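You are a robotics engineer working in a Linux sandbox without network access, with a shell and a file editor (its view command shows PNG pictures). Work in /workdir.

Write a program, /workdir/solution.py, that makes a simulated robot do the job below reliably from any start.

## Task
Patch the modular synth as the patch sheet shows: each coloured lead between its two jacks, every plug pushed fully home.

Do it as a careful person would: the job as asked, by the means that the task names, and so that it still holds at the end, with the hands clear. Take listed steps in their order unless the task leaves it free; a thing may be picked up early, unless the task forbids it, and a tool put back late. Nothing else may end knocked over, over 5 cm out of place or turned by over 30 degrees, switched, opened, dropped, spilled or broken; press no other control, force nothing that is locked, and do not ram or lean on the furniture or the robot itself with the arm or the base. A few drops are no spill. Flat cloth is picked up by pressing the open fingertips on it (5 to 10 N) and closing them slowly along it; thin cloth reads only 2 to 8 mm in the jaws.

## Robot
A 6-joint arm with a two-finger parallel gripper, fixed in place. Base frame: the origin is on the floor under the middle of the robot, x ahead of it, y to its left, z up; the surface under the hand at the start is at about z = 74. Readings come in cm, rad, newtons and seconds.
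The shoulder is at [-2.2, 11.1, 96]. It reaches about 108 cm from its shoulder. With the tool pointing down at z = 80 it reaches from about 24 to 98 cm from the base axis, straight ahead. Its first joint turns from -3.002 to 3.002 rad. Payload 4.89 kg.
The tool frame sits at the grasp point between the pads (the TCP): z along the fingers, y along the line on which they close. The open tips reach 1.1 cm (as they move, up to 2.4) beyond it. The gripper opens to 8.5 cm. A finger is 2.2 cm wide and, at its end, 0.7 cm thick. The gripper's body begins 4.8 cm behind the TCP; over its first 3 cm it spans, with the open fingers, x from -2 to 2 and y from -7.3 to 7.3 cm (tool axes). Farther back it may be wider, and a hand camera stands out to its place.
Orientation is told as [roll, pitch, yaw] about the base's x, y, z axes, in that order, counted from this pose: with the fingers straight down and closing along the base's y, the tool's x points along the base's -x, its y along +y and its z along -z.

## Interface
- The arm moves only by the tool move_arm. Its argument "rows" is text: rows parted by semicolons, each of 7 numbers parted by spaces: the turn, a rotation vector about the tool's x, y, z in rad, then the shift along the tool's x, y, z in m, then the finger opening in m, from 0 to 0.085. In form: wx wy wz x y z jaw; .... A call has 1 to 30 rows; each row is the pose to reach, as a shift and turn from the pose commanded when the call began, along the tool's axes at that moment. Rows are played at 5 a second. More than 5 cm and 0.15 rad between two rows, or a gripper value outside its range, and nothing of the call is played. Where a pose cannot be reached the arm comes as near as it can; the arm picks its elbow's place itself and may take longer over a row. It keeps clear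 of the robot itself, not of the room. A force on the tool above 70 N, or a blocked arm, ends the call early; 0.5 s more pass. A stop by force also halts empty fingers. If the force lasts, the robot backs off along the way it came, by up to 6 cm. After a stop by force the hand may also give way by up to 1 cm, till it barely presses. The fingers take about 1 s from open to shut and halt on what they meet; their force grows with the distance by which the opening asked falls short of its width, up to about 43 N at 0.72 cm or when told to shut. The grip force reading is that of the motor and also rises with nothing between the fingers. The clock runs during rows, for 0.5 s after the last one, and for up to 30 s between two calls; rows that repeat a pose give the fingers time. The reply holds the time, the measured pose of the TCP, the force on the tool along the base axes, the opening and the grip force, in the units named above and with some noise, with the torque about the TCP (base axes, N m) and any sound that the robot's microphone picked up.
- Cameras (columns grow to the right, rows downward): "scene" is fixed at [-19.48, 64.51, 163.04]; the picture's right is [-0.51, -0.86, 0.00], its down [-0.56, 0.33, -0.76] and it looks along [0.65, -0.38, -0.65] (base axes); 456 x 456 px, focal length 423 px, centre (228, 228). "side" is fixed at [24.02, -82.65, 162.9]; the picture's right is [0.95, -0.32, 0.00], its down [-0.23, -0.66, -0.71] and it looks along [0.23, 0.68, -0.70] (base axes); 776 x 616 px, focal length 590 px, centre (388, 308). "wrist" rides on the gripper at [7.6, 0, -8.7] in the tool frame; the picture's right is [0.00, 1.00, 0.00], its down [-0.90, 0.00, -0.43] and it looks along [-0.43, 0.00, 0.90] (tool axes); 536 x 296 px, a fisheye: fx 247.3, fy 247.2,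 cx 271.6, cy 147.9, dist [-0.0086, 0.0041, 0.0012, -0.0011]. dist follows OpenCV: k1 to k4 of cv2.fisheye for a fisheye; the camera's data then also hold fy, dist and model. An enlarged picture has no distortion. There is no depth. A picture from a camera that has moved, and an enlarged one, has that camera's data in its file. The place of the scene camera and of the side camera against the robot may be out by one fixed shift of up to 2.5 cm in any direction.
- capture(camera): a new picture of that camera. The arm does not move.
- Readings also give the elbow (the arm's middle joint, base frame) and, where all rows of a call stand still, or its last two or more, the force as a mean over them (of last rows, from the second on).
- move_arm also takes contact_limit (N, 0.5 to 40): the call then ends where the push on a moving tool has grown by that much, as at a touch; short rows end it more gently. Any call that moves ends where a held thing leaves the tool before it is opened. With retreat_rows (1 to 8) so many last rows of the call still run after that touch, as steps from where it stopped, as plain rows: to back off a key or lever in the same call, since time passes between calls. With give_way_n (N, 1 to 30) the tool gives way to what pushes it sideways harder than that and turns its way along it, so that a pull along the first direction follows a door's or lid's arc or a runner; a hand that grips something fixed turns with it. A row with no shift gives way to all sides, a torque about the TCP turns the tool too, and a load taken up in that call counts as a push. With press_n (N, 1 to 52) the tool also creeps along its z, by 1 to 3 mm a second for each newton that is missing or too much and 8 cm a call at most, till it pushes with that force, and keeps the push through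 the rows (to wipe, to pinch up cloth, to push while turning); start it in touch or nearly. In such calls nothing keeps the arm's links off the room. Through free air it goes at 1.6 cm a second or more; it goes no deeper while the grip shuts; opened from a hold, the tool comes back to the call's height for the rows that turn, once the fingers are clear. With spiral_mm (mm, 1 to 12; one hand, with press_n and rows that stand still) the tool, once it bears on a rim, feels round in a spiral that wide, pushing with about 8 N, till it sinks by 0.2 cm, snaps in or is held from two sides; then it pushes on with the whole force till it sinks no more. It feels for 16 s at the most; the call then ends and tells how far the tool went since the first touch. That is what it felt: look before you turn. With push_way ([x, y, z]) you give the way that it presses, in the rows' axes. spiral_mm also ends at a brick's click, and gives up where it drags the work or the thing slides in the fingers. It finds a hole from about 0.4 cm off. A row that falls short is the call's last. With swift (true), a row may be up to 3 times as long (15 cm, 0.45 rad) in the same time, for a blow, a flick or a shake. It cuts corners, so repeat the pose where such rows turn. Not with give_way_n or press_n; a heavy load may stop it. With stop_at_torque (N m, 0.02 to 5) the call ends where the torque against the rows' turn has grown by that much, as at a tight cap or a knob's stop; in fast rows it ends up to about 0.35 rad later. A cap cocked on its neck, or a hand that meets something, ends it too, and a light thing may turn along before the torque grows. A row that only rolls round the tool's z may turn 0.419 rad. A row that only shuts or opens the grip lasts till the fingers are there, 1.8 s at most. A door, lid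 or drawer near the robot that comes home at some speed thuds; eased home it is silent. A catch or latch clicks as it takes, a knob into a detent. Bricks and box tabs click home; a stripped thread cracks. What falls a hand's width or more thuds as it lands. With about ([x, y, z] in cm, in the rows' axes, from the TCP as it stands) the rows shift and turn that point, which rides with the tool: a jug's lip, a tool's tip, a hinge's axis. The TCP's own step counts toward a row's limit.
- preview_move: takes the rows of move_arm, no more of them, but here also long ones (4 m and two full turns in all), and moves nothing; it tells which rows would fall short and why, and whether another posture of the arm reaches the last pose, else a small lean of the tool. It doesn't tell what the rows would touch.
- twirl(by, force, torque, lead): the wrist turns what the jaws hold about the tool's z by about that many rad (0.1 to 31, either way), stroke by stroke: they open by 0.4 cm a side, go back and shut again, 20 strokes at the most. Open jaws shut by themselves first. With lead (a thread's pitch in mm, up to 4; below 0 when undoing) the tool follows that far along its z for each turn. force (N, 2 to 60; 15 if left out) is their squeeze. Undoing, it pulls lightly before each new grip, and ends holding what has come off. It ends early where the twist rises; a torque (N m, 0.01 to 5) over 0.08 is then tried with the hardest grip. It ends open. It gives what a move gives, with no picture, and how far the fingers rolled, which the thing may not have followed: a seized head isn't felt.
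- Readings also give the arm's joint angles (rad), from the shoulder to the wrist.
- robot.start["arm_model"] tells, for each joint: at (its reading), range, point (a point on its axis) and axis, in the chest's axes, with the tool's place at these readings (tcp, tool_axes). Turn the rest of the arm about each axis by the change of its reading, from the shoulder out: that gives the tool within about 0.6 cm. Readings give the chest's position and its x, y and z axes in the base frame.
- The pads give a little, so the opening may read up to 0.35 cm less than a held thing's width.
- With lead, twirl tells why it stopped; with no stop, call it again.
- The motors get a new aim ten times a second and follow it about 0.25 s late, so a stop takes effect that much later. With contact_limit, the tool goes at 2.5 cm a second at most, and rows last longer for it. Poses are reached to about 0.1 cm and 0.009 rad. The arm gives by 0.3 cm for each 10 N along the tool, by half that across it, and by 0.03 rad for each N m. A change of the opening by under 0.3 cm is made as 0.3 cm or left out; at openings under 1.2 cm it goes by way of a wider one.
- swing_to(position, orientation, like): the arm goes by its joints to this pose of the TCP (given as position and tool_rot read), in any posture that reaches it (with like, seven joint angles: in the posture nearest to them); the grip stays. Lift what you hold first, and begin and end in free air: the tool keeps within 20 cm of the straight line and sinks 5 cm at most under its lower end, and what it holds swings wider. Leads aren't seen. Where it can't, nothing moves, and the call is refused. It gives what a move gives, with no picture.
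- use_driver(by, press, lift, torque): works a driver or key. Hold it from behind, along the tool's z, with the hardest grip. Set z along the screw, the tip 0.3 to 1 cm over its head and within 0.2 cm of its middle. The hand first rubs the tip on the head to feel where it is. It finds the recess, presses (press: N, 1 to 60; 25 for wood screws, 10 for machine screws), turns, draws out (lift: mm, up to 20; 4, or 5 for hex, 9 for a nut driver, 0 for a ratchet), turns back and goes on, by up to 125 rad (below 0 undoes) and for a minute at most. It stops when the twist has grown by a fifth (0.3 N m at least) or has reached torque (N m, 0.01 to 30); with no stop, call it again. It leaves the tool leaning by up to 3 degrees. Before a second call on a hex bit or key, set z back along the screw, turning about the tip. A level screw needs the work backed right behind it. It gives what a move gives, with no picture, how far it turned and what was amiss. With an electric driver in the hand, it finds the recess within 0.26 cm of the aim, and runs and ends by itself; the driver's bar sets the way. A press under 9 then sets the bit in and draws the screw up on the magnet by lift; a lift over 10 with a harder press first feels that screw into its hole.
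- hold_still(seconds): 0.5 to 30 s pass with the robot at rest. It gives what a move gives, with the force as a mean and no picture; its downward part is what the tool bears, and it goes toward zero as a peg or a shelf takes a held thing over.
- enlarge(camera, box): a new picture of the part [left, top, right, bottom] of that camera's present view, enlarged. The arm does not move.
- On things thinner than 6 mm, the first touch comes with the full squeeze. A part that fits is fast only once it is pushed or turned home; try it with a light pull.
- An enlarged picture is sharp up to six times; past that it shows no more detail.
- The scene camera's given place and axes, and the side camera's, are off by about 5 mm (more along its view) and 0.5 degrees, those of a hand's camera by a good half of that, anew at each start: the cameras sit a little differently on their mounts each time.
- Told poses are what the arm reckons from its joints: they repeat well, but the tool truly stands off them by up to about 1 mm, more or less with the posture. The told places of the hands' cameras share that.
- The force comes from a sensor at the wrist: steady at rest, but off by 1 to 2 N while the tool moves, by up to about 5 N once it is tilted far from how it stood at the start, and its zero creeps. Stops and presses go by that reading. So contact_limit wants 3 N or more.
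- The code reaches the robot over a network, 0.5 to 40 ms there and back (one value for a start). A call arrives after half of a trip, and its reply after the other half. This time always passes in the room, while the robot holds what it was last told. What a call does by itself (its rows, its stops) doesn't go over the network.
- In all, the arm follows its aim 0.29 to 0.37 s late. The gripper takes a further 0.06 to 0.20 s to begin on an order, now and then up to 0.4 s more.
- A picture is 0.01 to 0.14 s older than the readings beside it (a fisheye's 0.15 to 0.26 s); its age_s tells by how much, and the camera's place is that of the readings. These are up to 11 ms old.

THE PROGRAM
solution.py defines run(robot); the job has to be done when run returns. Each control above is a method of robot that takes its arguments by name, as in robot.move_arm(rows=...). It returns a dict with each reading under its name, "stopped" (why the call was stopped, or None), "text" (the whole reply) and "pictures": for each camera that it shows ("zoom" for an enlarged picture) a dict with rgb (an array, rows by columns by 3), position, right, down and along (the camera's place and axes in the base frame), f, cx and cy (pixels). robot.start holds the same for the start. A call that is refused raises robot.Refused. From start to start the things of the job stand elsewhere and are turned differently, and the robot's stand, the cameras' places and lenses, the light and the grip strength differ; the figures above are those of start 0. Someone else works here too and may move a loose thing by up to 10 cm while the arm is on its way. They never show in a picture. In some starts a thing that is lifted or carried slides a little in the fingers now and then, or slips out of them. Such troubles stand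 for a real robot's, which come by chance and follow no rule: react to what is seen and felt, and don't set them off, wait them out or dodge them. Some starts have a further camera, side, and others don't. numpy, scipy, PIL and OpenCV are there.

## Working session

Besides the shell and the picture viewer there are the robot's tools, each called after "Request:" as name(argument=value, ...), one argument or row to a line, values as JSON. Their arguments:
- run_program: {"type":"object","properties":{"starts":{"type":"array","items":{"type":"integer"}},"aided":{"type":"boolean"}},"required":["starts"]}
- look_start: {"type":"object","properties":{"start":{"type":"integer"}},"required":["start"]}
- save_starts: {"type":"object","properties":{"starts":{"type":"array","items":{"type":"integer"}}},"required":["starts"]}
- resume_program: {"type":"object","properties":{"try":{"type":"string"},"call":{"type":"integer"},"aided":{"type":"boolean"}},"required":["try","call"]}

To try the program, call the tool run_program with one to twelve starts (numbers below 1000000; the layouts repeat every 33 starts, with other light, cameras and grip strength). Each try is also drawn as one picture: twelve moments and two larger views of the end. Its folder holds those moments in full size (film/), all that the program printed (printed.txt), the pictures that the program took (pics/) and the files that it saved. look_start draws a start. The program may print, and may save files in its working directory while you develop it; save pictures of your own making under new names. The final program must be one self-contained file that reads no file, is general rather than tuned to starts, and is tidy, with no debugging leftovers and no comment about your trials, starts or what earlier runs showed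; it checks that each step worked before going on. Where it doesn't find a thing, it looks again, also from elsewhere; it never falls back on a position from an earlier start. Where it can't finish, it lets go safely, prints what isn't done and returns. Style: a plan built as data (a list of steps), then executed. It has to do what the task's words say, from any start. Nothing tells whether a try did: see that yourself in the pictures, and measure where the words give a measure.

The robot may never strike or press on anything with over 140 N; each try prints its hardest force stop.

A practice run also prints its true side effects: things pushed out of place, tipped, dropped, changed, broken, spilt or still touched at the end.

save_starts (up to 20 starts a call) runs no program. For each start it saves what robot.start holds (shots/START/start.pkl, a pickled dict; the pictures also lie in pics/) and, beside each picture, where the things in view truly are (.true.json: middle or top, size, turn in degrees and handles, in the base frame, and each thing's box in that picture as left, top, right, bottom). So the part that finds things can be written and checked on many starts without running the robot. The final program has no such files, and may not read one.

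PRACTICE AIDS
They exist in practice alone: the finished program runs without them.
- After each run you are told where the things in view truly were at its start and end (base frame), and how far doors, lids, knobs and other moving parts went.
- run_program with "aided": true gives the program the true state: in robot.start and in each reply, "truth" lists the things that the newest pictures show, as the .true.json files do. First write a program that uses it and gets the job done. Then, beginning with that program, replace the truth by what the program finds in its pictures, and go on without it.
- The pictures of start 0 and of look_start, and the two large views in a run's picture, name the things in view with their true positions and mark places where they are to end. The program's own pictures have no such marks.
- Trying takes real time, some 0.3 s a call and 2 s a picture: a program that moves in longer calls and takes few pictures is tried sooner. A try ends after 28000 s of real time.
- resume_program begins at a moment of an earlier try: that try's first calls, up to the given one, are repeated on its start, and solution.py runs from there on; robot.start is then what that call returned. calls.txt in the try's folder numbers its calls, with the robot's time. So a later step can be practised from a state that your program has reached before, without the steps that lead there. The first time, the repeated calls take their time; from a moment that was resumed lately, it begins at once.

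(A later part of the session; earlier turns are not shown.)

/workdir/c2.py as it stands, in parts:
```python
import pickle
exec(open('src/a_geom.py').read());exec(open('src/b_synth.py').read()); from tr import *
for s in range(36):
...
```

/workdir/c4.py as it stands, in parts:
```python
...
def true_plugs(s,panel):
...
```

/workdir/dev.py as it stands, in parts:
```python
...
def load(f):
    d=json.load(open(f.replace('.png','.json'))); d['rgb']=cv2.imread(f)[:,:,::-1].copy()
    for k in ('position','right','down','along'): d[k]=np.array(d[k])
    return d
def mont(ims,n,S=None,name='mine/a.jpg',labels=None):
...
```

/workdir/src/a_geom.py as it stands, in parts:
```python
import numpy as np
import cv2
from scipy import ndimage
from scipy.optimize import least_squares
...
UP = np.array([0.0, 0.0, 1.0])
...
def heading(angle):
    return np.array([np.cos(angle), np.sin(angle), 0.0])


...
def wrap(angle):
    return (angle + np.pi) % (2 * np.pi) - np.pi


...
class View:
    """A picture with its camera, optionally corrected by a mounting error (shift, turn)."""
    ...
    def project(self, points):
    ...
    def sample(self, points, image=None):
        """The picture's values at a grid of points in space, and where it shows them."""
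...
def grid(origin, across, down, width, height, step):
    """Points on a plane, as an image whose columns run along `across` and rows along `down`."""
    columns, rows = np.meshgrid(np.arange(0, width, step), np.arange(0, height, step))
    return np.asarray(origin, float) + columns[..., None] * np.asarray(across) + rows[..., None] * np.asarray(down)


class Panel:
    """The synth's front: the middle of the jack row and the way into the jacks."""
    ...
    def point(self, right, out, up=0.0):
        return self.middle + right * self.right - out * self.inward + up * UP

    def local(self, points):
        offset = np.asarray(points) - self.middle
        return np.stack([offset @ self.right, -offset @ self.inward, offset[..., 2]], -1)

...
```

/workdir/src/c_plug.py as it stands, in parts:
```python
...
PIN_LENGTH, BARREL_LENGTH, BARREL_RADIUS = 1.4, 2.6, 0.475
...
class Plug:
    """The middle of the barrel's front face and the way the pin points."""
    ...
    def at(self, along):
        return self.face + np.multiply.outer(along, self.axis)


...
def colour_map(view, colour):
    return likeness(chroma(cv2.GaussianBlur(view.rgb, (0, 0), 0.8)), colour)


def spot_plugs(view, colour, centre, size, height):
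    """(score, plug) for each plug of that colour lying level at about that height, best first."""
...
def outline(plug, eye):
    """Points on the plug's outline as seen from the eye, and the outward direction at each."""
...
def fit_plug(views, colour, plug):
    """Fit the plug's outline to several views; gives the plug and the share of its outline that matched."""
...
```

```bash
cd /workdir; cat src/c_plug.py src/e_hand.py; cat t2.py t3.py dev.py tr.py sh.py c4.py c5.py
```

```text
# Colours as (log red/green, log blue/green).
GREY, WOOD = np.array([-0.02, -0.05]), np.array([0.15, -0.32])
COLOURS = {
    "blue": (-0.42, 0.48), "yellow": (0.13, -1.12), "green": (-0.56, -0.58), "red": (1.02, -0.14),
    "orange": (0.44, -0.78), "purple": (0.46, 0.66), "pink": (0.34, 0.14),
}

# A plug along its axis, counted from the barrel's front face: pin, barrel, then a tapering sleeve.
PIN_LENGTH, BARREL_LENGTH, BARREL_RADIUS = 1.4, 2.6, 0.475
SLEEVE_LENGTH, SLEEVE_RADII, CABLE_RADIUS = 1.1, (0.39, 0.27), 0.2


class Plug:
    """The middle of the barrel's front face and the way the pin points."""

    def __init__(self, face, axis):
        self.face, self.axis = np.array(face, float), unit(axis)
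        self.yaw, self.rise = bearing(self.axis), np.arcsin(self.axis[2])

    def at(self, along):
        return self.face + np.multiply.outer(along, self.axis)


def chroma(rgb):
    logs = np.log(rgb.astype(np.float32) + 12)
    return logs[..., ::2] - logs[..., 1:2]


def likeness(tints, colour):
    """0 to 1: how far each tint has left the bench's tints in the direction of a lead's colour."""
    target = np.array(COLOURS[colour])
    base = min(GREY, WOOD, key=lambda tint: np.linalg.norm(target - tint))
    way = target - base
    shift = tints - base
    along = shift @ way / (way @ way)
    off = np.abs(shift @ [-way[1], way[0]]) / (way @ way)
    aside = np.maximum(off - 0.08 / np.linalg.norm(way), 0) / np.maximum(along, 0.05)
    return (np.clip(along, 0, 1) * np.exp(-(aside / 0.33) ** 2) * np.clip(2 * (2.3 - along), 0, 1)).astype(np.float32)


def colour_map(view, colour):
    return likeness(chroma(cv2.GaussianBlur(view.rgb, (0, 0), 0.8)), colour)


def spot_plugs(view, colour, centre, size, height):
    """(score, plug) for each plug of that colour lying level at about that height, best first."""
    step = 0.1
    points = grid([centre[0] - size / 2, centre[1] - size / 2, height], [1, 0, 0], [0, 1, 0], size, size, step)
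    evidence, seen = view.sample(points, colour_map(view, colour))
    evidence *= seen
    thick = cv2.erode(evidence, cv2.getStructuringElement(cv2.MORPH_ELLIPSE, (5, 5)))
    rows, columns = np.nonzero(thick > 0.12)
    if len(rows) == 0:
        return []
    smooth = cv2.GaussianBlur(evidence, (0, 0), 0.7)
    if len(rows) > 30000:
        rows, columns = rows[::3], columns[::3]
    inside = [[(-1.0, 0.27), (-0.3, 0.27), (0.4, 0.27), (1.0, 0.27)],
              [(-1.0, -0.27), (-0.3, -0.27), (0.4, -0.27), (1.0, -0.27)],
              [(-1.6, 0.0), (-2.0, 0.0), (-2.3, 0.0)], [(1.05, -0.2), (1.05, 0.0), (1.05, 0.2)]]
    outside = [[(-2.2, 0.62), (-1.0, 0.75), (0.0, 0.75), (1.0, 0.75)],
               [(-2.2, -0.62), (-1.0, -0.75), (0.0, -0.75), (1.0, -0.75)],
               [(1.75, -0.25), (1.75, 0.0), (1.75, 0.25), (2.2, 0.0)]]
    padded = np.pad(smooth, 30)

    def level(probes, yaw):
        turned = np.array(probes) @ [[np.cos(yaw), np.sin(yaw)], [-np.sin(yaw), np.cos(yaw)]]
        return np.mean([padded[rows + 30 + dy, columns + 30 + dx] for dx, dy in np.round(turned / step).astype(int)], 0)

    yaws = np.radians(np.arange(0, 360, 5))
    scores = []
    for yaw in yaws:
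        lit = np.array([level(probes, yaw) for probes in inside])
        dark = np.array([level(probes, yaw) for probes in outside])
        scores.append((0.7 * lit.min(0) + 0.3 * lit.mean(0) - 0.7 * dark.max(0) - 0.3 * dark.mean(0))
                      / (0.7 * lit.mean(0) + 0.3))
    best, best_yaw = np.max(scores, 0), yaws[np.argmax(scores, 0)]
    places, found = points[rows, columns], []
    while best.max() > 0.3 and len(found) < 6:
        index = best.argmax()
        axis = heading(best_yaw[index])
        found.append((best[index], Plug(places[index] + axis * BARREL_LENGTH / 2, axis)))
        best[np.linalg.norm(places - places[index], axis=1) < 1.3] = 0
    return found


def outline(plug, eye):
    """Points on the plug's outline as seen from the eye, and the outward direction at each."""
    sight = unit(plug.at(-BARREL_LENGTH / 2) - eye)
    side = unit(np.cross(plug.axis, sight))
    ahead = unit(np.cross(sight, side))
    barrel = np.linspace(-0.25, 0.25 - BARREL_LENGTH, 8)
    sleeve = np.linspace(0.35, 0.85, 3)
    along = np.concatenate([barrel, -BARREL_LENGTH - sleeve * SLEEVE_LENGTH])
    radii = np.concatenate([np.full(8, BARREL_RADIUS), np.interp(sleeve, [0, 1], SLEEVE_RADII)])
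    points = [plug.at(along) + sign * radii[:, None] * side for sign in (1, -1)]
    normals = [np.tile(sign * side, (len(along), 1)) for sign in (1, -1)]
    bulge = np.cross(side, plug.axis)
    bulge *= np.sign(bulge @ ahead)
    across = np.array([-0.7, -0.6, -0.5, 0.5, 0.6, 0.7])[:, None]
    points.append(plug.face + BARREL_RADIUS * (across * side + np.sqrt(1 - across ** 2) * bulge))
    normals.append(np.tile(ahead, (len(across), 1)))
    return np.vstack(points), np.vstack(normals)


def edge_offsets(view, evidence, points, normals, reach):
    """How far out along each normal the colour ends, and how clearly it does."""
    step = 0.015
    offsets = np.arange(-reach - 0.15, reach + 0.15, step)
    profile, _ = view.sample(points[:, None] + offsets[None, :, None] * normals[:, None], evidence)
    fall = -ndimage.gaussian_filter1d(profile, 0.035 / step, axis=1, order=1)
    fall *= np.abs(offsets) <= reach
    peak = (fall * (1 - 0.3 * np.abs(offsets) / reach)).argmax(1)
    near = np.abs(offsets - offsets[peak, None]) < 0.09
    weight = np.maximum(fall, 0) * near
    return (weight ** 2 * offsets).sum(1) / ((weight ** 2).sum(1) + 1e-12), weight.sum(1)


def fit_plug(views, colour, plug):
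    """Fit the plug's outline to several views; gives the plug and the share of its outline that matched."""
    maps = [colour_map(view, colour) for view in views]
    for reach in (0.45, 0.3, 0.2, 0.15):
        side = unit(np.cross(UP, plug.axis))
        lift = np.cross(plug.axis, side)
        edges = []
        for view, evidence in zip(views, maps):
            points, normals = outline(plug, view.position)
            offsets, clarity = edge_offsets(view, evidence, points, normals, reach)
            clear = clarity > max(0.3 * np.percentile(clarity, 75), 0.05)
            edges.append((view.position, unit(points + offsets[:, None] * normals - view.position), normals, clear))

        def moved(x):
            axis = unit(plug.axis + x[3] * side + x[4] * lift)
            return Plug(plug.at(-BARREL_LENGTH / 2) + x[:3] + axis * BARREL_LENGTH / 2, axis)

        def misses(x):
            parts = []
            for eye, rays, normals, clear in edges:
                points = outline(moved(x), eye)[0] - eye
                parts.append(((points - rays * (points * rays).sum(1)[:, None]) * normals).sum(1) * clear)
            return np.concatenate(parts)

        change = least_squares(lambda x: np.concatenate([misses(x), 0.02 * x[:3], 0.05 * x[3:]]), np.zeros(5),
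                               loss="cauchy", f_scale=reach / 5).x
        matched = (np.abs(misses(change)) < 0.07) & np.concatenate([edge[3] for edge in edges])
        plug = moved(change)
    return plug, matched.mean()


CAMERA_PLACE = np.array([7.65, 0.0, -8.7])
CAMERA_LOOK = np.array([-0.43, 0.0, 0.903])
SHOULDER_AXIS = np.array([6.0, 0.0, 0.0])
OPEN = 8.5


class Trouble(Exception):
    """A step did not work out."""


class Hand:
    """Moves the gripper by position, heading and lean, and looks through its camera."""

    def __init__(self, robot):
        self.robot = robot
        self.mount = np.zeros(6)
        self.jaw = OPEN
        self.note(robot.start)

    def note(self, reply):
        self.reply = reply
        self.position = np.array(reply["position"], float)
        self.axes = Rotation.from_euler("xyz", reply["tool_rot"]).as_matrix() @ TOOL_DOWN
        self.yaw = bearing(self.axes[:, 1]) - np.pi / 2
        self.lean = np.arcsin(np.clip(-self.axes[2, 0], -1, 1))
        self.force = np.array(reply.get("mean force", reply["wrist_force"]), float)
        self.width = reply["grip_width"]
        return reply["stopped"]

    def play(self, poses, **options):
        """Run through (position, yaw, lean) poses; tells why the arm stopped early, if it did."""
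        for first in range(0, len(poses), 30):
            rows = []
            for position, yaw, lean in poses[first:first + 30]:
                turn = Rotation.from_matrix(self.axes.T @ tool_axes(yaw, lean)).as_rotvec()
                rows.append([*turn, *((position - self.position) @ self.axes / 100), self.jaw / 100])
            stopped = self.send(rows, **options)
            if stopped:
                return stopped
        return None

    def send(self, rows, **options):
        text = "; ".join(" ".join(f"{value:.6f}" for value in row) for row in rows)
        return self.note(self.robot.move_arm(rows=text, **options))

    def route(self, goals, step, turn):
        """Poses along straight legs through the goals, turning the way that the wrist's range allows."""
        poses = [(self.position, self.yaw, self.lean)]
        for position, yaw, lean in goals:
            position = np.asarray(position, float)
            start, start_yaw, start_lean = poses[-1]
            swing = bearing(position - SHOULDER_AXIS) - bearing(start - SHOULDER_AXIS)
            change = swing + wrist_turn(position, yaw) - wrist_turn(start, start_yaw)
            count = int(np.ceil(max(np.linalg.norm(position - start) / step,
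                                    np.hypot(change, lean - start_lean) / turn, 1e-6)))
            for part in np.arange(1, count + 1) / count:
                poses.append((start + part * (position - start), start_yaw + part * change,
                              start_lean + part * (lean - start_lean)))
        return poses[1:]

    def through(self, goals, step=4.0, turn=0.12, **options):
        poses = self.route(goals, step, turn)
        return self.play(poses + [poses[-1]] * 2, **options)

    def go(self, position, yaw=None, lean=None, **options):
        return self.through([(position, self.yaw if yaw is None else yaw, self.lean if lean is None else lean)],
                            **options)

    def set_jaw(self, opening):
        self.jaw = opening
        return self.send([[0, 0, 0, 0, 0, 0, opening / 100]] * 3)

    def aim_camera(self, target, distance, yaw, lean):
        """The pose from which the camera looks straight at the target."""
        axes = tool_axes(yaw, lean)
        return target - axes @ (CAMERA_PLACE + distance * CAMERA_LOOK), yaw, lean

    def look(self):
        return View(self.robot.capture(camera="wrist")["pictures"]["wrist"], self.mount)

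    def zoom(self, points):
        """An enlarged picture that holds the points."""
        lens = dict(self.robot.start["pictures"]["wrist"])
        start_axes = Rotation.from_euler("xyz", self.robot.start["tool_rot"]).as_matrix() @ TOOL_DOWN
        in_tool = (np.asarray(points) - self.position) @ self.axes
        pixels = View(lens, self.mount).project(self.robot.start["position"] + in_tool @ start_axes.T)
        size = lens["rgb"].shape[1::-1]
        low = np.clip(pixels.min(0), 0, np.subtract(size, 30))
        high = np.clip(pixels.max(0), low + 30, size)
        box = [int(round(value)) for value in (*low, *high)]
        return View(self.robot.enlarge(camera="wrist", box=box)["pictures"]["zoom"], self.mount)


def wrist_turn(position, yaw):
    """How far the hand is turned away from the arm's own direction."""
    return wrap(yaw - bearing(position - SHOULDER_AXIS))
import pickle
def setup(robot):
    hand=Hand(robot)
    views=[View(p) for k,p in robot.start['pictures'].items() if k!='wrist']
    hand.go(hand.position*[1,1,0]+[0,0,112])
    for panel in synth_candidates(views):
        hand.through([hand.aim_camera(panel.middle,36,panel.yaw,np.radians(30))])
        v=hand.zoom([panel.point(r,0,u) for r in(-27,0,27) for u in (-6,6)])
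        panel=find_jack_row(v,panel)
        if panel: break
    S=[sight_jacks(v,panel,0.5)]
    for i,(r,dist,dy,lean) in enumerate([(0,22,0,35),(-12,20,45,15),(12,20,-45,15),(14,17,0,0),(0,17,0,0),(-14,17,0,0)]):
        hand.through([hand.aim_camera(panel.point(r,0),dist,panel.yaw+np.radians(dy),np.radians(lean))])
        v=hand.zoom([panel.point(r+a,0,u) for a in(-7.5,7.5) for u in (-1,1)])
        S.append(sight_jacks(v,panel,1.0))
        panel,hand.mount,miss=fit_panel(S,panel,hand.mount,True)
    return hand,panel
def run(robot):
    hand,panel=setup(robot); pics={}
    hand.go(panel.point(0,10,12))
    for c,r,o,a in [('pink',38,12,-90),('yellow',39.6,-12.5,0),('red',-6.5,12,90),('purple',-38,12,90),('green',-39.6,-12.5,0)]:
        P=panel.point(r,o,-9.3); yaw=panel.yaw+np.radians(a); hand.go(hand.position*[1,1,0]+[0,0,98])
        for k,sd in enumerate((-6,6)):
            hand.go(P-heading(yaw)*3+heading(yaw+np.pi/2)*sd+UP*17,yaw,0)
            pics[c+str(k)]=hand.zoom([P+[a,b,0] for a in(-5,5) for b in(-5,5)]).picture
    hand.go(hand.position*[1,1,0]+[0,0,100])
    hand.through([hand.aim_camera(panel.point(31,12,-9),30,panel.yaw,np.radians(42))])
    pics['low']=hand.zoom([panel.point(31+a,12,-9+b) for a in(-13,13) for b in(-3,3)]).picture
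    pics['low']['state']=(panel.middle,panel.yaw,hand.mount)
    pickle.dump(pics,open('pics.pkl','wb'))
import pickle,glob,json,sys
for _f in sorted(glob.glob('src/*.py')): exec(compile(open(_f).read(),_f,'exec'))
from tr import *
def load(f):
    d=json.load(open(f.replace('.png','.json'))); d['rgb']=cv2.imread(f)[:,:,::-1].copy()
    for k in ('position','right','down','along'): d[k]=np.array(d[k])
    return d
def mont(ims,n,S=None,name='mine/a.jpg',labels=None):
    S=S or min(536,1600//n); out=[]
    for i,im in enumerate(ims):
        if im.ndim==2: im=cv2.cvtColor((np.clip(im,0,1)*255).astype(np.uint8) if im.dtype!=np.uint8 else im,cv2.COLOR_GRAY2RGB)
        s=S/max(im.shape[:2]); im=cv2.resize(im[:,:,::-1],None,fx=s,fy=s,interpolation=cv2.INTER_AREA)
        o=np.zeros((S,S,3),np.uint8); o[:im.shape[0],:im.shape[1]]=im[:S,:S]
        if labels: cv2.putText(o,str(labels[i]),(3,14),0,0.5,(255,0,255),2)
        out.append(o)
    while len(out)%n: out.append(out[0]*0)
    cv2.imwrite(name,np.vstack([np.hstack(out[i:i+n]) for i in range(0,len(out),n)]),[1,90])
import json,glob,numpy as np
def truth(s):
    T={}
    for f in glob.glob(f'shots/{s%33}/pics/*.true.json'):
        for t in json.load(open(f))['things']: T[(t['name'],tuple(t['centre']))]=t
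    return T
def synth_true(s):
    # rigid fit of the board's leads against start 0, where the jack row's middle is known
    def pts(s):
        T=truth(s); return np.array([np.mean([k[1][:2] for k in T if k[0]==c+' synth plug'],0) for c in('green','yellow','red')])
    A,B=pts(0),pts(s); a=A-A.mean(0); b=B-B.mean(0)
    th=np.arctan2((a[:,0]*b[:,1]-a[:,1]*b[:,0]).sum(),(a*b).sum()); R=np.array([[np.cos(th),-np.sin(th)],[np.sin(th),np.cos(th)]])
    return R@(np.array([55.45,7.1])-A.mean(0))+B.mean(0), th+np.radians(2.1)
import sys,pickle,cv2,numpy as np
p=pickle.load(open(sys.argv[1]+'/pics.pkl','rb')); keys=sys.argv[3:] or list(p); n=int(sys.argv[2])
ims=[]
S=min(536,1600//n)
for k in keys:
    im=p[k]['rgb'][:,:,::-1]; s=S/max(im.shape[:2]); im=cv2.resize(im,None,fx=s,fy=s,interpolation=cv2.INTER_AREA)
    o=np.zeros((S,S,3),np.uint8); o[:im.shape[0],:im.shape[1]]=im; cv2.putText(o,str(k),(5,20),0,0.6,(255,0,255),2); ims.append(o)
while len(ims)%n: ims.append(ims[0]*0)
cv2.imwrite('mine/a.jpg',np.vstack([np.hstack(ims[i:i+n]) for i in range(0,len(ims),n)]),[1,90])
exec(open('dev.py').read())
# plug ground truth in panel frame
BOARD={'yellow':[(37.5,-12.5,0),(41.7,-12.5,0)],'green':[(-37.5,-12.5,0),(-41.7,-12.5,0)],'red':[(-6.5,10.0,90),(-6.5,14.2,90)],'pink':[(37.6,10.1,-90),(37.6,14.3,-90)],'purple':[(-37.6,10.1,90),(-37.6,14.3,90)]}
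def true_plugs(s,panel):
    T=truth(s); out=[]
    for c in ('blue','orange'):
        L=[np.array(k[1]) for k in T if k[0]==c+' synth lead'][0]; P=np.array([k[1] for k in T if k[0]==c+' synth plug'])
        b=unit(P[1]-P[0]); d=np.array([-b[1],b[0],0]); d*=np.sign(d@(P.mean(0)-L))
        out+=[(c,p,d) for p in P]
    for c in BOARD:
        for r,o,a in BOARD[c]: out.append((c,panel.point(r,o)*[1,1,0]+[0,0,75.4],heading(panel.yaw+np.radians(a))))
    return out
if __name__=='__main__':
  ims=[];tab={}
  for s in [1,6,10,13,18,21,25,28,32,34]:
    p=pickle.load(open(f'runs/009_start{s}/pics.pkl','rb')); m,y,mount=p['row']['state']; panel=Panel(m,y); row=[]
    for c,P,d in true_plugs(s,panel)[::2]:
        r=panel.local(P)[0]; v=View(p['sv%d'%(0 if r<-24 else 2 if r>24 else 1)],mount); n=np.cross(UP,d)
        row.append(v.sample(grid(P-d*5-n*2.5,d,n,9,5,0.04))[0])
        tab.setdefault(c,[]).append(np.median(v.sample(grid(P-d*1-n*.3,d,n,2,.6,0.1))[0].reshape(-1,3),0).astype(int).tolist())
        if c in('yellow','blue'): tab.setdefault('bg'+c,[]).append(np.median(v.sample(grid(P-d*1-n*2.2,d,n,2,.6,0.1))[0].reshape(-1,3),0).astype(int).tolist())
    if s in (1,10,18,25,32,34): ims.append(np.hstack(row))
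  cv2.imwrite('mine/a.jpg',np.vstack(ims)[:,:,::-1])
  for c in tab: print(c,str(tab[c]).replace(', ',',')) 
exec(open('c4.py').read().split("if __name__")[0])
import time
for s in [1,6,10,13,18,21,25,28,32,34]:
    p=pickle.load(open(f'runs/009_start{s}/pics.pkl','rb')); m,y,mount=p['row']['state']; panel=Panel(m,y); TP=true_plugs(s,panel); o=''; t0=time.time()
    for c in COLOURS:
        good=[];bad=[]
        for i,r in enumerate((-48,0,48)):
            v=View(p['sv%d'%i],mount)
            for sc,pl in spot_plugs(v,c,panel.point(r,0),70,75):
                e=min(np.linalg.norm((pl.at(-1.15)-P)[:2])+5*(pl.axis@d<.9) for cc,P,d in TP if cc==c)
                if e<1.0: good.append('%.2f'%sc)
                else: bad.append('%.2f@%d,%d'%(sc,*panel.local(pl.face)[:2]))
        o+=f' {c[:3]} '+','.join(good)+(' BAD['+' '.join(bad[:3])+']' if bad else '')
    print(s,o,round(time.time()-t0,1))
```

```bash
cd /workdir; cat > f1.py <<'E'
exec(open('dev.py').read())
import time
ims=[]
for s in (0,18):
    p=pickle.load(open(f'runs/010_start{s}/pics.pkl','rb')); m,y,mount=p['low']['state']; panel=Panel(m,y)
    for c,r,o in [('pink',38,12),('yellow',39.6,-12.5),('red',-6.5,12),('purple',-38,12),('green',-39.6,-12.5)]:
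        V=[View(p[c+str(k)],mount) for k in (0,1)]
        F=spot_plugs(V[0],c,panel.point(r,o),14,75.4)
        im=V[0].rgb.copy()
        for sc,pl in F[:3]:
            t=time.time(); q,mt=fit_plug(V,c,pl)
            print(s,c,round(sc,2),panel.local(q.at(-1.15))[:2].round(2),q.face[2].round(2),np.degrees([wrap(q.yaw-y),q.rise]).round(1),round(mt,2),round(time.time()-t,2))
            for u in V[0].project(outline(q,V[0].position)[0]): cv2.circle(im,tuple(np.round(u).astype(int)),1,(0,0,0),-1)
        ims+=[im]
        if c in('pink','yellow','red'): ims+=[colour_map(V[0],c)]
mont(ims,4,400)
E
python3 f1.py
```

```text
0 pink 0.65 [38.89 14.29] 75.36 [-90.1   0.5] 0.54 0.12
0 pink 0.53 [37.98  9.88] 74.13 [ 88.8 -22.5] 0.41 0.1
0 pink 0.41 [37.47 14.26] 73.87 [ 93.9 -28.1] 0.45 0.1
0 yellow 0.7 [ 37.39 -12.41] 75.41 [ 0.  -0.5] 1.0 0.08
0 yellow 0.62 [ 41.58 -12.42] 75.4 [-0.  -0.2] 1.0 0.08
0 yellow 0.55 [37.78 -5.97] 75.02 [179.5 -20.2] 0.32 0.11
0 red 0.84 [-7.36 10.09] 75.37 [90.1  0.3] 1.0 0.06
0 red 0.79 [-7.36 14.29] 75.39 [90.1  0.1] 1.0 0.07
0 red 0.55 [-103.59    1.72] 74.99 [-87.2   0.2] 0.0 0.08
0 purple 0.88 [-38.9   10.08] 75.29 [90.1 -0.1] 1.0 0.07
0 purple 0.86 [-38.9  14.3] 75.3 [90.2  0.2] 1.0 0.07
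0 purple 0.55 [-37.62  14.32] 74.65 [-91.6 -21.2] 0.55 0.15
0 green 0.94 [-37.4  -12.36] 75.41 [-0.   0.1] 1.0 0.07
0 green 0.93 [-41.6  -12.37] 75.4 [0.2 0.1] 1.0 0.07
0 green 0.48 [ -30.09 -100.11] 75.15 [-175.5    2.3] 0.0 0.12
18 pink 0.43 [37.39 13.7 ] 75.62 [86.7 -3.1] 0.36 0.15
18 yellow 0.36 [ 37.39 -12.48] 75.2 [ 1.8 -2.2] 0.62 0.12
18 red 0.9 [-7.31 10.08] 75.27 [90.2  0.1] 1.0 0.08
18 red 0.86 [-7.31 14.29] 75.27 [90.2  0.4] 1.0 0.07
18 red 0.58 [-66.27  20.21] 75.24 [-93.9  13.3] 0.0 0.11
18 purple 0.92 [-38.75  10.07] 75.3 [90.2  0.4] 1.0 0.08
18 purple 0.91 [-38.73  14.27] 75.33 [90.3  0.8] 1.0 0.07
18 purple 0.55 [-103.93   20.65] 75.23 [-92.6  12.9] 0.0 0.12
18 green 0.97 [-37.38 -12.32] 75.36 [0.1 0. ] 1.0 0.07
18 green 0.96 [-41.56 -12.31] 75.37 [0.1 0.2] 1.0 0.08
18 green 0.58 [-30.7  -81.23] 75.22 [-174.3   10. ] 0.0 0.09
```

View /workdir/mine/a.jpg

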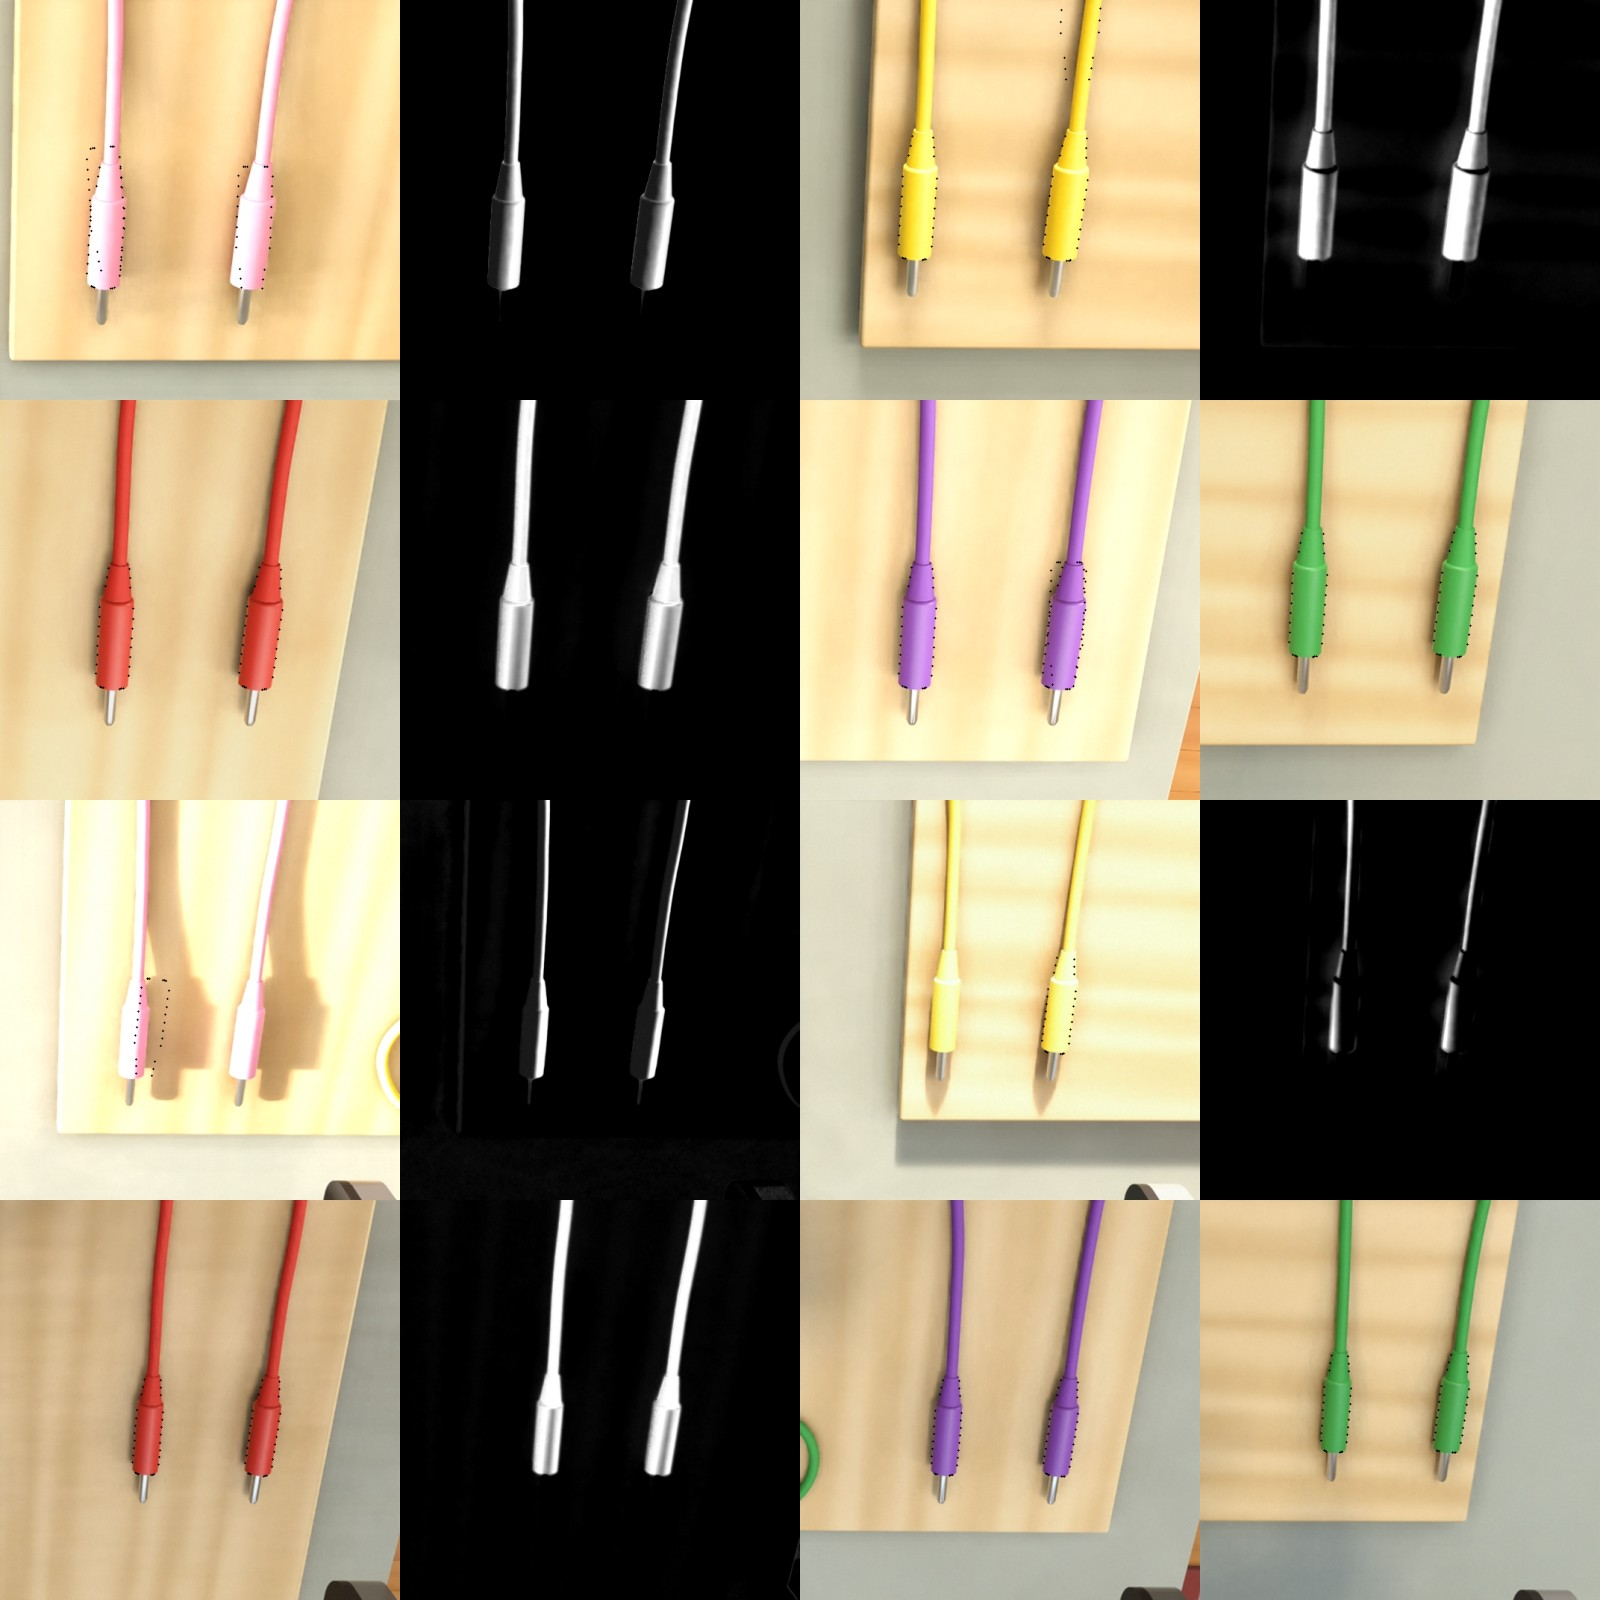

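```bash
cd /workdir; sed -i "s/^BOARD=.*/BOARD={'yellow':[(37.4,-12.4,0),(41.6,-12.4,0)],'green':[(-37.4,-12.4,0),(-41.6,-12.4,0)],'red':[(-7.35,10.1,90),(-7.35,14.3,90)],'pink':[(38.9,10.1,-90),(38.9,14.3,-90)],'purple':[(-38.9,10.1,90),(-38.9,14.3,90)]}/" c4.py
cat > f2.py <<'E'
exec(open('c4.py').read().split("if __name__")[0])
D={}
for s in [1,6,10,13,18,21,25,28,32,34]:
    p=pickle.load(open(f'runs/009_start{s}/pics.pkl','rb')); m,y,mount=p['row']['state']; panel=Panel(m,y)
    for c,P,d in true_plugs(s,panel):
        r=panel.local(P)[0]; v=View(p['sv%d'%(0 if r<-24 else 2 if r>24 else 1)],mount); n=np.cross(UP,d)
        D.setdefault(c,[]).append(v.sample(grid(P-d*0.9-n*.25,d,n,1.6,.51,0.1))[0].reshape(-1,3))
        if c in('yellow','blue','pink','red','orange'): D.setdefault('table' if c in('blue','orange') else 'wood',[]).append(v.sample(grid(P-d*1-n*2.3,d,n,2,.4,0.1))[0].reshape(-1,3))
pickle.dump(D,open('mine/D.pkl','wb'))
W=400;ims=[]
for c in D:
    X=np.vstack(D[c]).astype(float); im=np.full((W,W,3),255,np.uint8); lo=X.sum(1)/3
    for ch,col in enumerate([(255,0,0),(0,160,0),(0,0,255)]):
        for a,b in zip(lo,X[:,ch]): im[int(W-1-b*1.55),int(a*1.55)]=col
    ims.append(im)
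    ok=(X.max(1)<240)&(X.max(1)>90); print(c,np.median(X[ok]/X[ok].max(1,keepdims=True),0).round(2),np.std(X[ok]/X[ok].max(1,keepdims=True),0).round(3))
mont(ims,3,400,labels=list(D))
E
python3 f2.py
```

```text
blue [0.36 0.6  1.  ] [0.058 0.041 0.   ]
table [0.97 1.   0.93] [0.035 0.012 0.032]
orange [1.   0.59 0.21] [0.    0.036 0.054]
yellow [1.   0.87 0.21] [0.    0.026 0.032]
wood [1.   0.86 0.64] [0.022 0.073 0.127]
green [0.5 1.  0.5] [0.062 0.    0.046]
red [1.   0.33 0.29] [0.    0.084 0.094]
pink [1.   0.64 0.76] [0.    0.072 0.08 ]
purple [0.79 0.49 1.  ] [0.05  0.072 0.   ]
```

View /workdir/mine/a.jpg

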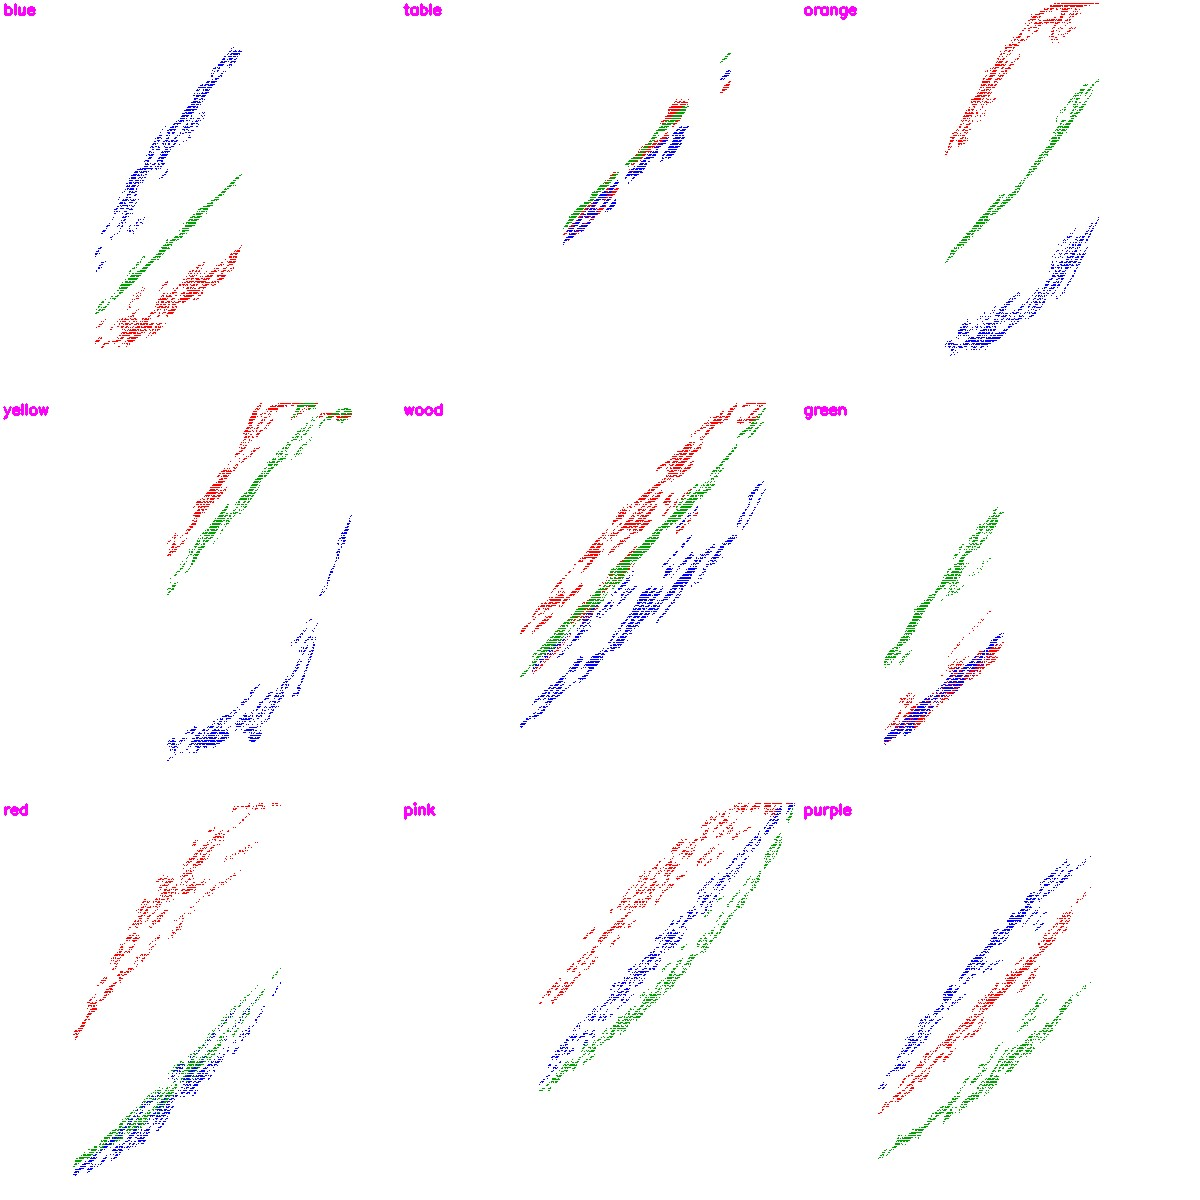

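```bash
cd /workdir; python3 - <<'E'
s=open('src/c_plug.py').read()
a=s.index('# Colours as'); b=s.index('# A plug along')
s=s[:a]+'''# Colours as red, green and blue against the strongest of the three.
COLOURS = {
    "blue": (0.35, 0.59, 1.0), "yellow": (1.0, 0.87, 0.2), "green": (0.48, 1.0, 0.48), "red": (1.0, 0.27, 0.23),
    "orange": (1.0, 0.58, 0.19), "purple": (0.78, 0.45, 1.0), "pink": (1.0, 0.62, 0.74),
}
BENCH_COLOURS = [(1.0, 0.85, 0.6), (1.0, 0.8, 0.5), (1.0, 0.9, 0.72), (1.0, 0.96, 0.86), (0.97, 1.0, 0.93),
                 (0.88, 0.95, 1.0)]
COLOUR_STEP = 3

'''+s[b:]
a=s.index('def chroma'); b=s.index('def outline')
s=s[:a]+'''@functools.cache
def colour_tables():
    """For each lead colour, a table over RGB: 1 where a pixel looks like it in any light, 0 where it doesn't."""
    size = 255 // COLOUR_STEP + 1

    def distances(tints, darkest, brightest, sheen):
        shades = np.ones((size,) * 3, bool)
        for tint in tints:
            for white in np.arange(0, sheen + 0.01, 0.02):
                rgb = np.outer(np.arange(darkest, brightest), np.add(tint, white * (1 - np.array(tint))))
                shades[tuple((np.minimum(rgb, 255) // COLOUR_STEP).astype(int).T)] = False
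        return COLOUR_STEP * ndimage.distance_transform_edt(shades).astype(np.float32)

    away = {name: distances([tint], 45, 470, 0.16) for name, tint in COLOURS.items()}
    bench = distances(BENCH_COLOURS, 0, 340, 0)
    tolerance = 10 + 0.2 * COLOUR_STEP * np.indices(bench.shape).max(0)
    tables = {}
    for name, own in away.items():
        other = np.min([bench] + [away[rival] for rival in away if rival != name], 0)
        margin = np.clip(0.5 + (other - own) / (other + own + 6), 0, 1)
        tables[name] = (margin * np.clip(2 - 1.5 * own / tolerance, 0, 1)).astype(np.float32)
    return tables


def colour_map(view, colour):
    return colour_tables()[colour][tuple(np.moveaxis(cv2.GaussianBlur(view.rgb, (0, 0), 0.6) // COLOUR_STEP, -1, 0))]


def spot_plugs(view, colour, centre, size, height):
    """(score, plug) for each plug of that colour lying level at about that height, best first."""
    step = 0.1
    points = grid([centre[0] - size / 2, centre[1] - size / 2, height], [1, 0, 0], [0, 1, 0], size, size, step)
    evidence, seen = view.sample(points, colour_map(view, colour))
    evidence *= seen
    thick = cv2.erode(evidence, cv2.getStructuringElement(cv2.MORPH_ELLIPSE, (5, 5))) > 0.25
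    cells = np.argwhere(thick & (cv2.blur(evidence, (31, 31)) < 0.65))[:, ::-1].astype(np.float32)
    if len(cells) == 0:
        return []
    cells = cells[::len(cells) // 30000 + 1]
    flank = np.array([(-1.0, 0.32), (-0.5, 0.32), (0.0, 0.32), (0.5, 0.32), (1.0, 0.32)])
    beside = np.array([(-2.6, 0.5), (-2.0, 0.6), (-1.0, 0.72), (0.0, 0.72), (1.0, 0.72)])
    inside = [flank, flank * [1, -1], [(-1.6, 0), (-2.0, 0), (-2.4, 0), (-2.8, 0)], [(1.1, -0.25), (1.1, 0), (1.1, 0.25)]]
    outside = [beside, beside * [1, -1], [(1.6, -0.3), (1.6, 0), (1.6, 0.3), (2.0, 0), (2.4, 0)]]

    def level(probes, yaw):
        turned = np.array(probes) @ [[np.cos(yaw), np.sin(yaw)], [-np.sin(yaw), np.cos(yaw)]] / step
        return cv2.remap(evidence, cells[:, None] + turned.astype(np.float32), None, cv2.INTER_LINEAR).mean(1)

    yaws = np.radians(np.arange(0, 360, 5))
    scores = []
    for yaw in yaws:
        lit = np.array([level(probes, yaw) for probes in inside])
        dark = np.array([level(probes, yaw) for probes in outside])
        scores.append(0.7 * (lit.min(0) - dark.max(0)) + 0.3 * (lit.mean(0) - dark.mean(0)))
    best, best_yaw = np.max(scores, 0), yaws[np.argmax(scores, 0)]
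    places, found = points[0, 0] + step * np.pad(cells, ((0, 0), (0, 1))), []
    while best.max() > 0.25 and len(found) < 6:
        index = best.argmax()
        axis = heading(best_yaw[index])
        found.append((best[index], Plug(places[index] + axis * BARREL_LENGTH / 2, axis)))
        best[np.linalg.norm(places - places[index], axis=1) < 0.9] = 0
    return found


'''+s[b:]
open('src/c_plug.py','w').write(s)
s=open('src/a_geom.py').read()
s=s.replace('import numpy as np\nimport cv2\n','import functools\n\nimport cv2\nimport numpy as np\n')
open('src/a_geom.py','w').write(s)
E
python3 c5.py; python3 f1.py | grep -E "pink|yellow"
```

```text
1  blu 0.93,0.92 BAD[0.45@-51,-7 0.42@-55,-5] yel 0.69,0.69 BAD[0.39@41,-9 0.35@41,3 0.33@37,-9] gre 0.80,0.79 BAD[0.44@-37,-10 0.42@-41,-9 0.32@15,-1] red 0.98,0.94 BAD[0.56@-61,24 0.53@-73,24 0.32@-72,23] ora 0.88,0.79 BAD[0.35@-14,-16 0.32@-14,-10 0.28@-21,21] pur 0.95,0.89 BAD[0.44@-36,14 0.42@-36,10] pin 0.77,0.76 BAD[0.50@-76,16 0.50@-67,16 0.28@-61,22] 3.9
6  blu 0.95,0.94 BAD[0.44@-54,-6 0.44@-50,-7] yel 0.97,0.92 BAD[0.50@36,-9 0.47@41,-9 0.40@41,3] gre 0.91,0.89 BAD[0.40@-41,-9 0.39@-37,-9] red 0.96,0.94 BAD[0.26@-76,15 0.42@-4,9 0.41@-4,14] ora 1.00,0.99 BAD[0.33@-26,21 0.30@-20,20 0.29@-23,23] pur 0.95,0.92 BAD[0.42@-36,10 0.39@-36,14] pin 0.98,0.94 BAD[0.30@-76,15 0.25@-68,-15 0.39@-14,-30] 3.6
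10  blu 0.95,0.94 BAD[0.45@-61,-14 0.44@-58,-15 0.49@58,-19] yel 0.43,0.30 BAD[0.30@37,-9] gre 0.94,0.89 BAD[0.43@-37,-10 0.43@-41,-10 0.33@19,0] red 0.97,0.93 BAD[0.25@-76,13 0.49@-13,-34 0.48@-17,-32] ora 0.74,0.56 BAD[0.50@-16,-30 0.44@-12,-31 0.38@3,21] pur 0.92,0.89 BAD[0.46@-36,9 0.45@-36,14 0.56@-15,-27] pin 0.70,0.58 BAD[0.28@-65,26 0.46@-14,-26 0.41@-11,-27] 3.7
13  blu 0.98,0.97 BAD[0.44@-59,-16 0.43@-55,-16 0.35@-57,-1] yel 0.93,0.92 BAD[0.46@37,-10 0.46@41,-9 0.43@41,4] gre 0.97,0.94 BAD[0.45@-37,-9 0.42@-41,-9 0.29@-37,4] red 0.84,0.81 BAD[0.64@-73,-23 0.31@-76,15 0.28@-77,11] ora 0.97,0.94 BAD[0.47@-33,20 0.36@-35,20 0.28@-14,-15] pur 0.79,0.75 BAD[0.36@-36,14 0.33@-36,10] pin 0.80,0.79 BAD[0.33@-76,14 0.31@-68,14 0.32@21,10] 3.4
18  blu 0.94,0.92 BAD[0.43@-56,-18 0.42@-59,-16 0.26@-55,-18] yel  gre 0.90,0.88 BAD[0.40@-41,-10 0.39@-37,-10 0.27@19,0] red 0.95,0.92 BAD[0.45@-74,-23 0.31@-73,-23 0.30@-68,-23] ora 0.76,0.71 BAD[0.56@29,-1 0.46@29,-15 0.38@4,20] pur 0.90,0.86 BAD[0.44@-36,10 0.39@-36,14] pin 0.65,0.63 BAD[0.34@-76,14 0.29@-66,21 0.26@-68,14] 3.2
21  blu 0.95,0.95 BAD[0.45@-60,-11 0.44@-56,-14 0.27@-54,-2] yel 0.96,0.94 BAD[0.47@41,-9 0.46@37,-9 0.38@41,4] gre 0.93,0.92 BAD[0.41@-41,-10 0.40@-37,-9] red 0.90,0.89 BAD[0.28@-70,-24 0.28@-74,22 0.42@-4,14] ora 0.98,0.97 BAD[0.29@-20,20 0.28@-69,-26 0.45@29,-1] pur 0.94,0.93 BAD[0.42@-36,10 0.41@-36,14] pin 0.98,0.96 BAD[0.31@-76,14 0.35@26,9 0.34@21,10] 3.6
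25  blu 0.95,0.94 BAD[0.44@-57,7 0.43@-53,7] yel 0.94,0.90 BAD[0.48@41,-9 0.47@36,-10 0.41@41,3] gre 0.79,0.78 BAD[0.45@-41,-9 0.44@-37,-9] red 0.73,0.69 BAD[0.55@-68,-23 0.53@-73,-23 0.29@-71,-22] ora 0.98,0.98 BAD[0.35@-20,20 0.29@-39,20 0.26@-29,20] pur 0.55,0.45 BAD[0.31@-36,14 0.26@-36,9] pin 0.56,0.49 BAD[0.38@-76,14 0.36@-68,14 0.29@-23,9] 3.1
28  blu 0.97,0.95 BAD[0.44@-56,-4 0.44@-59,-2 0.26@-59,-1] yel 0.48,0.41 BAD[0.31@41,3 0.28@37,-10 0.27@42,-10] gre 0.89,0.84 BAD[0.40@-37,-10 0.40@-41,-10 0.59@-8,-38] red 0.93,0.93 BAD[0.38@-61,23 0.37@-72,23 0.32@-62,23] ora 0.82,0.82 BAD[0.33@-14,-16 0.32@-14,-11 0.31@-27,23] pur 0.88,0.84 BAD[0.41@-36,14 0.38@-36,9 0.53@-11,-29] pin 0.79,0.70 BAD[0.54@-76,14 0.54@-67,15 0.41@-6,-28] 2.8
32  blu 0.98,0.98 BAD[0.46@-60,-5 0.46@-64,-6 0.31@-64,6] yel 0.95,0.94 BAD[0.47@37,-10 0.44@42,-10 0.39@37,4] gre 0.87,0.84 BAD[0.41@-37,-10 0.41@-42,-10] red 0.73,0.62 BAD[0.30@-77,12 0.28@-76,15 0.27@-80,1] ora 0.92,0.92 BAD[0.33@-25,21 0.31@-28,21 0.29@-26,20] pur 0.77,0.75 BAD[0.36@-36,14 0.33@-36,9] pin 0.69,0.69 BAD[0.46@-67,14 0.43@-76,14 0.34@-5,-35] 3.3
34  blu 0.96,0.95 BAD[0.45@-55,-5 0.45@-52,-7 0.32@-49,4] yel 0.76,0.75 BAD[0.44@37,-9 0.41@41,-10 0.38@41,3] gre 0.89,0.86 BAD[0.43@-37,-10 0.42@-41,-9 0.31@15,-1] red 0.99,0.97 BAD[0.55@-61,23 0.49@-72,23 0.29@-77,13] ora 0.86,0.80 BAD[0.36@-29,21 0.30@-27,21 0.29@-69,-24] pur 0.91,0.89 BAD[0.43@-36,10 0.40@-36,14] pin 0.76,0.70 BAD[0.57@-75,16 0.56@-67,16 0.43@-61,22] 2.9
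0 pink 0.55 [38.91 10.06] 75.32 [-90.    0.6] 0.98 0.07
0 pink 0.53 [38.9  14.25] 75.33 [-89.8   0.7] 0.98 0.06
0 pink 0.27 [37.82 10.11] 75.21 [94.6 -3.6] 0.55 0.12
0 yellow 0.49 [ 37.4  -12.44] 75.35 [ 0.1 -0.8] 0.93 0.06
0 yellow 0.47 [ 41.62 -12.47] 75.27 [-0.1 -1.2] 0.95 0.06
0 yellow 0.25 [ 41.56 -11.21] 75.36 [174.4  -0. ] 0.66 0.08
18 pink 0.52 [38.83 14.18] 75.24 [-89.9   0.8] 0.93 0.08
18 pink 0.41 [38.83  9.99] 75.22 [-89.7   0.5] 0.89 0.07
18 pink 0.27 [37.58 14.25] 75.23 [95.8  0.9] 0.55 0.1
```

```bash
cd /workdir; cat > f3.py <<'E'
exec(open('c4.py').read().split("if __name__")[0])
D=pickle.load(open('mine/D.pkl','rb')); S=[1,6,10,13,18,21,25,28,32,34]
for c in ('yellow','purple','pink','red','table'):
    n=len(D[c])//10
    print(c,' '.join(','.join(map(str,np.median(D[c][i*n],0).astype(int))) for i in range(10)))
n=len(D['wood'])//10
print('wood',' '.join(','.join(map(str,np.median(D['wood'][i*n],0).astype(int))) for i in range(10)))
print('wood',' '.join(','.join(map(str,np.median(D['wood'][i*n+3],0).astype(int))) for i in range(10)))
p=pickle.load(open(f'runs/010_start18/pics.pkl','rb')); im=p['yellow0']['rgb']; print(im[295,145:215:4].tolist())
p=pickle.load(open(f'runs/010_start0/pics.pkl','rb')); im=p['yellow0']['rgb']; print(im[295,120:200:5].tolist())
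E
python3 f3.py
```

```text
yellow 242,206,55 217,185,42 255,254,82 185,168,37 248,249,167 204,175,47 198,171,39 254,229,89 203,181,40 246,201,42
purple 122,70,154 137,86,175 148,96,187 86,55,125 159,99,200 128,82,167 103,61,121 162,100,189 84,50,111 87,49,117
pink 233,160,191 195,123,149 248,191,221 165,109,133 206,137,158 208,137,163 181,118,133 254,197,219 206,149,175 228,147,167
red 193,62,56 206,74,66 245,103,92 137,42,39 209,72,63 191,76,71 171,61,50 225,88,78 155,56,51 124,33,28
table 159,157,147 165,170,158 169,178,166 119,134,128 178,183,172 145,153,146 143,143,126 187,184,171 109,114,105 117,121,111
wood 217,186,142 205,178,129 255,244,186 166,152,112 245,239,187 184,160,117 174,150,105 243,205,153 179,161,121 218,178,124
wood 195,159,117 215,185,138 243,214,158 132,116,84 212,182,138 193,167,128 157,125,81 220,182,138 128,100,66 126,99,71
[[250, 246, 199], [248, 243, 194], [249, 237, 186], [250, 233, 176], [249, 220, 161], [241, 207, 146], [230, 192, 134], [163, 128, 76], [241, 206, 66], [246, 232, 86], [248, 248, 125], [250, 255, 153], [249, 255, 166], [249, 254, 182], [247, 252, 185], [249, 254, 177], [249, 251, 155], [246, 229, 172]]
[[176, 145, 97], [147, 119, 77], [128, 102, 64], [205, 169, 51], [219, 181, 32], [245, 204, 37], [254, 223, 44], [254, 236, 69], [255, 247, 98], [255, 255, 128], [255, 255, 125], [255, 252, 106], [238, 203, 134], [246, 208, 149], [248, 211, 152], [251, 215, 156]]
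```

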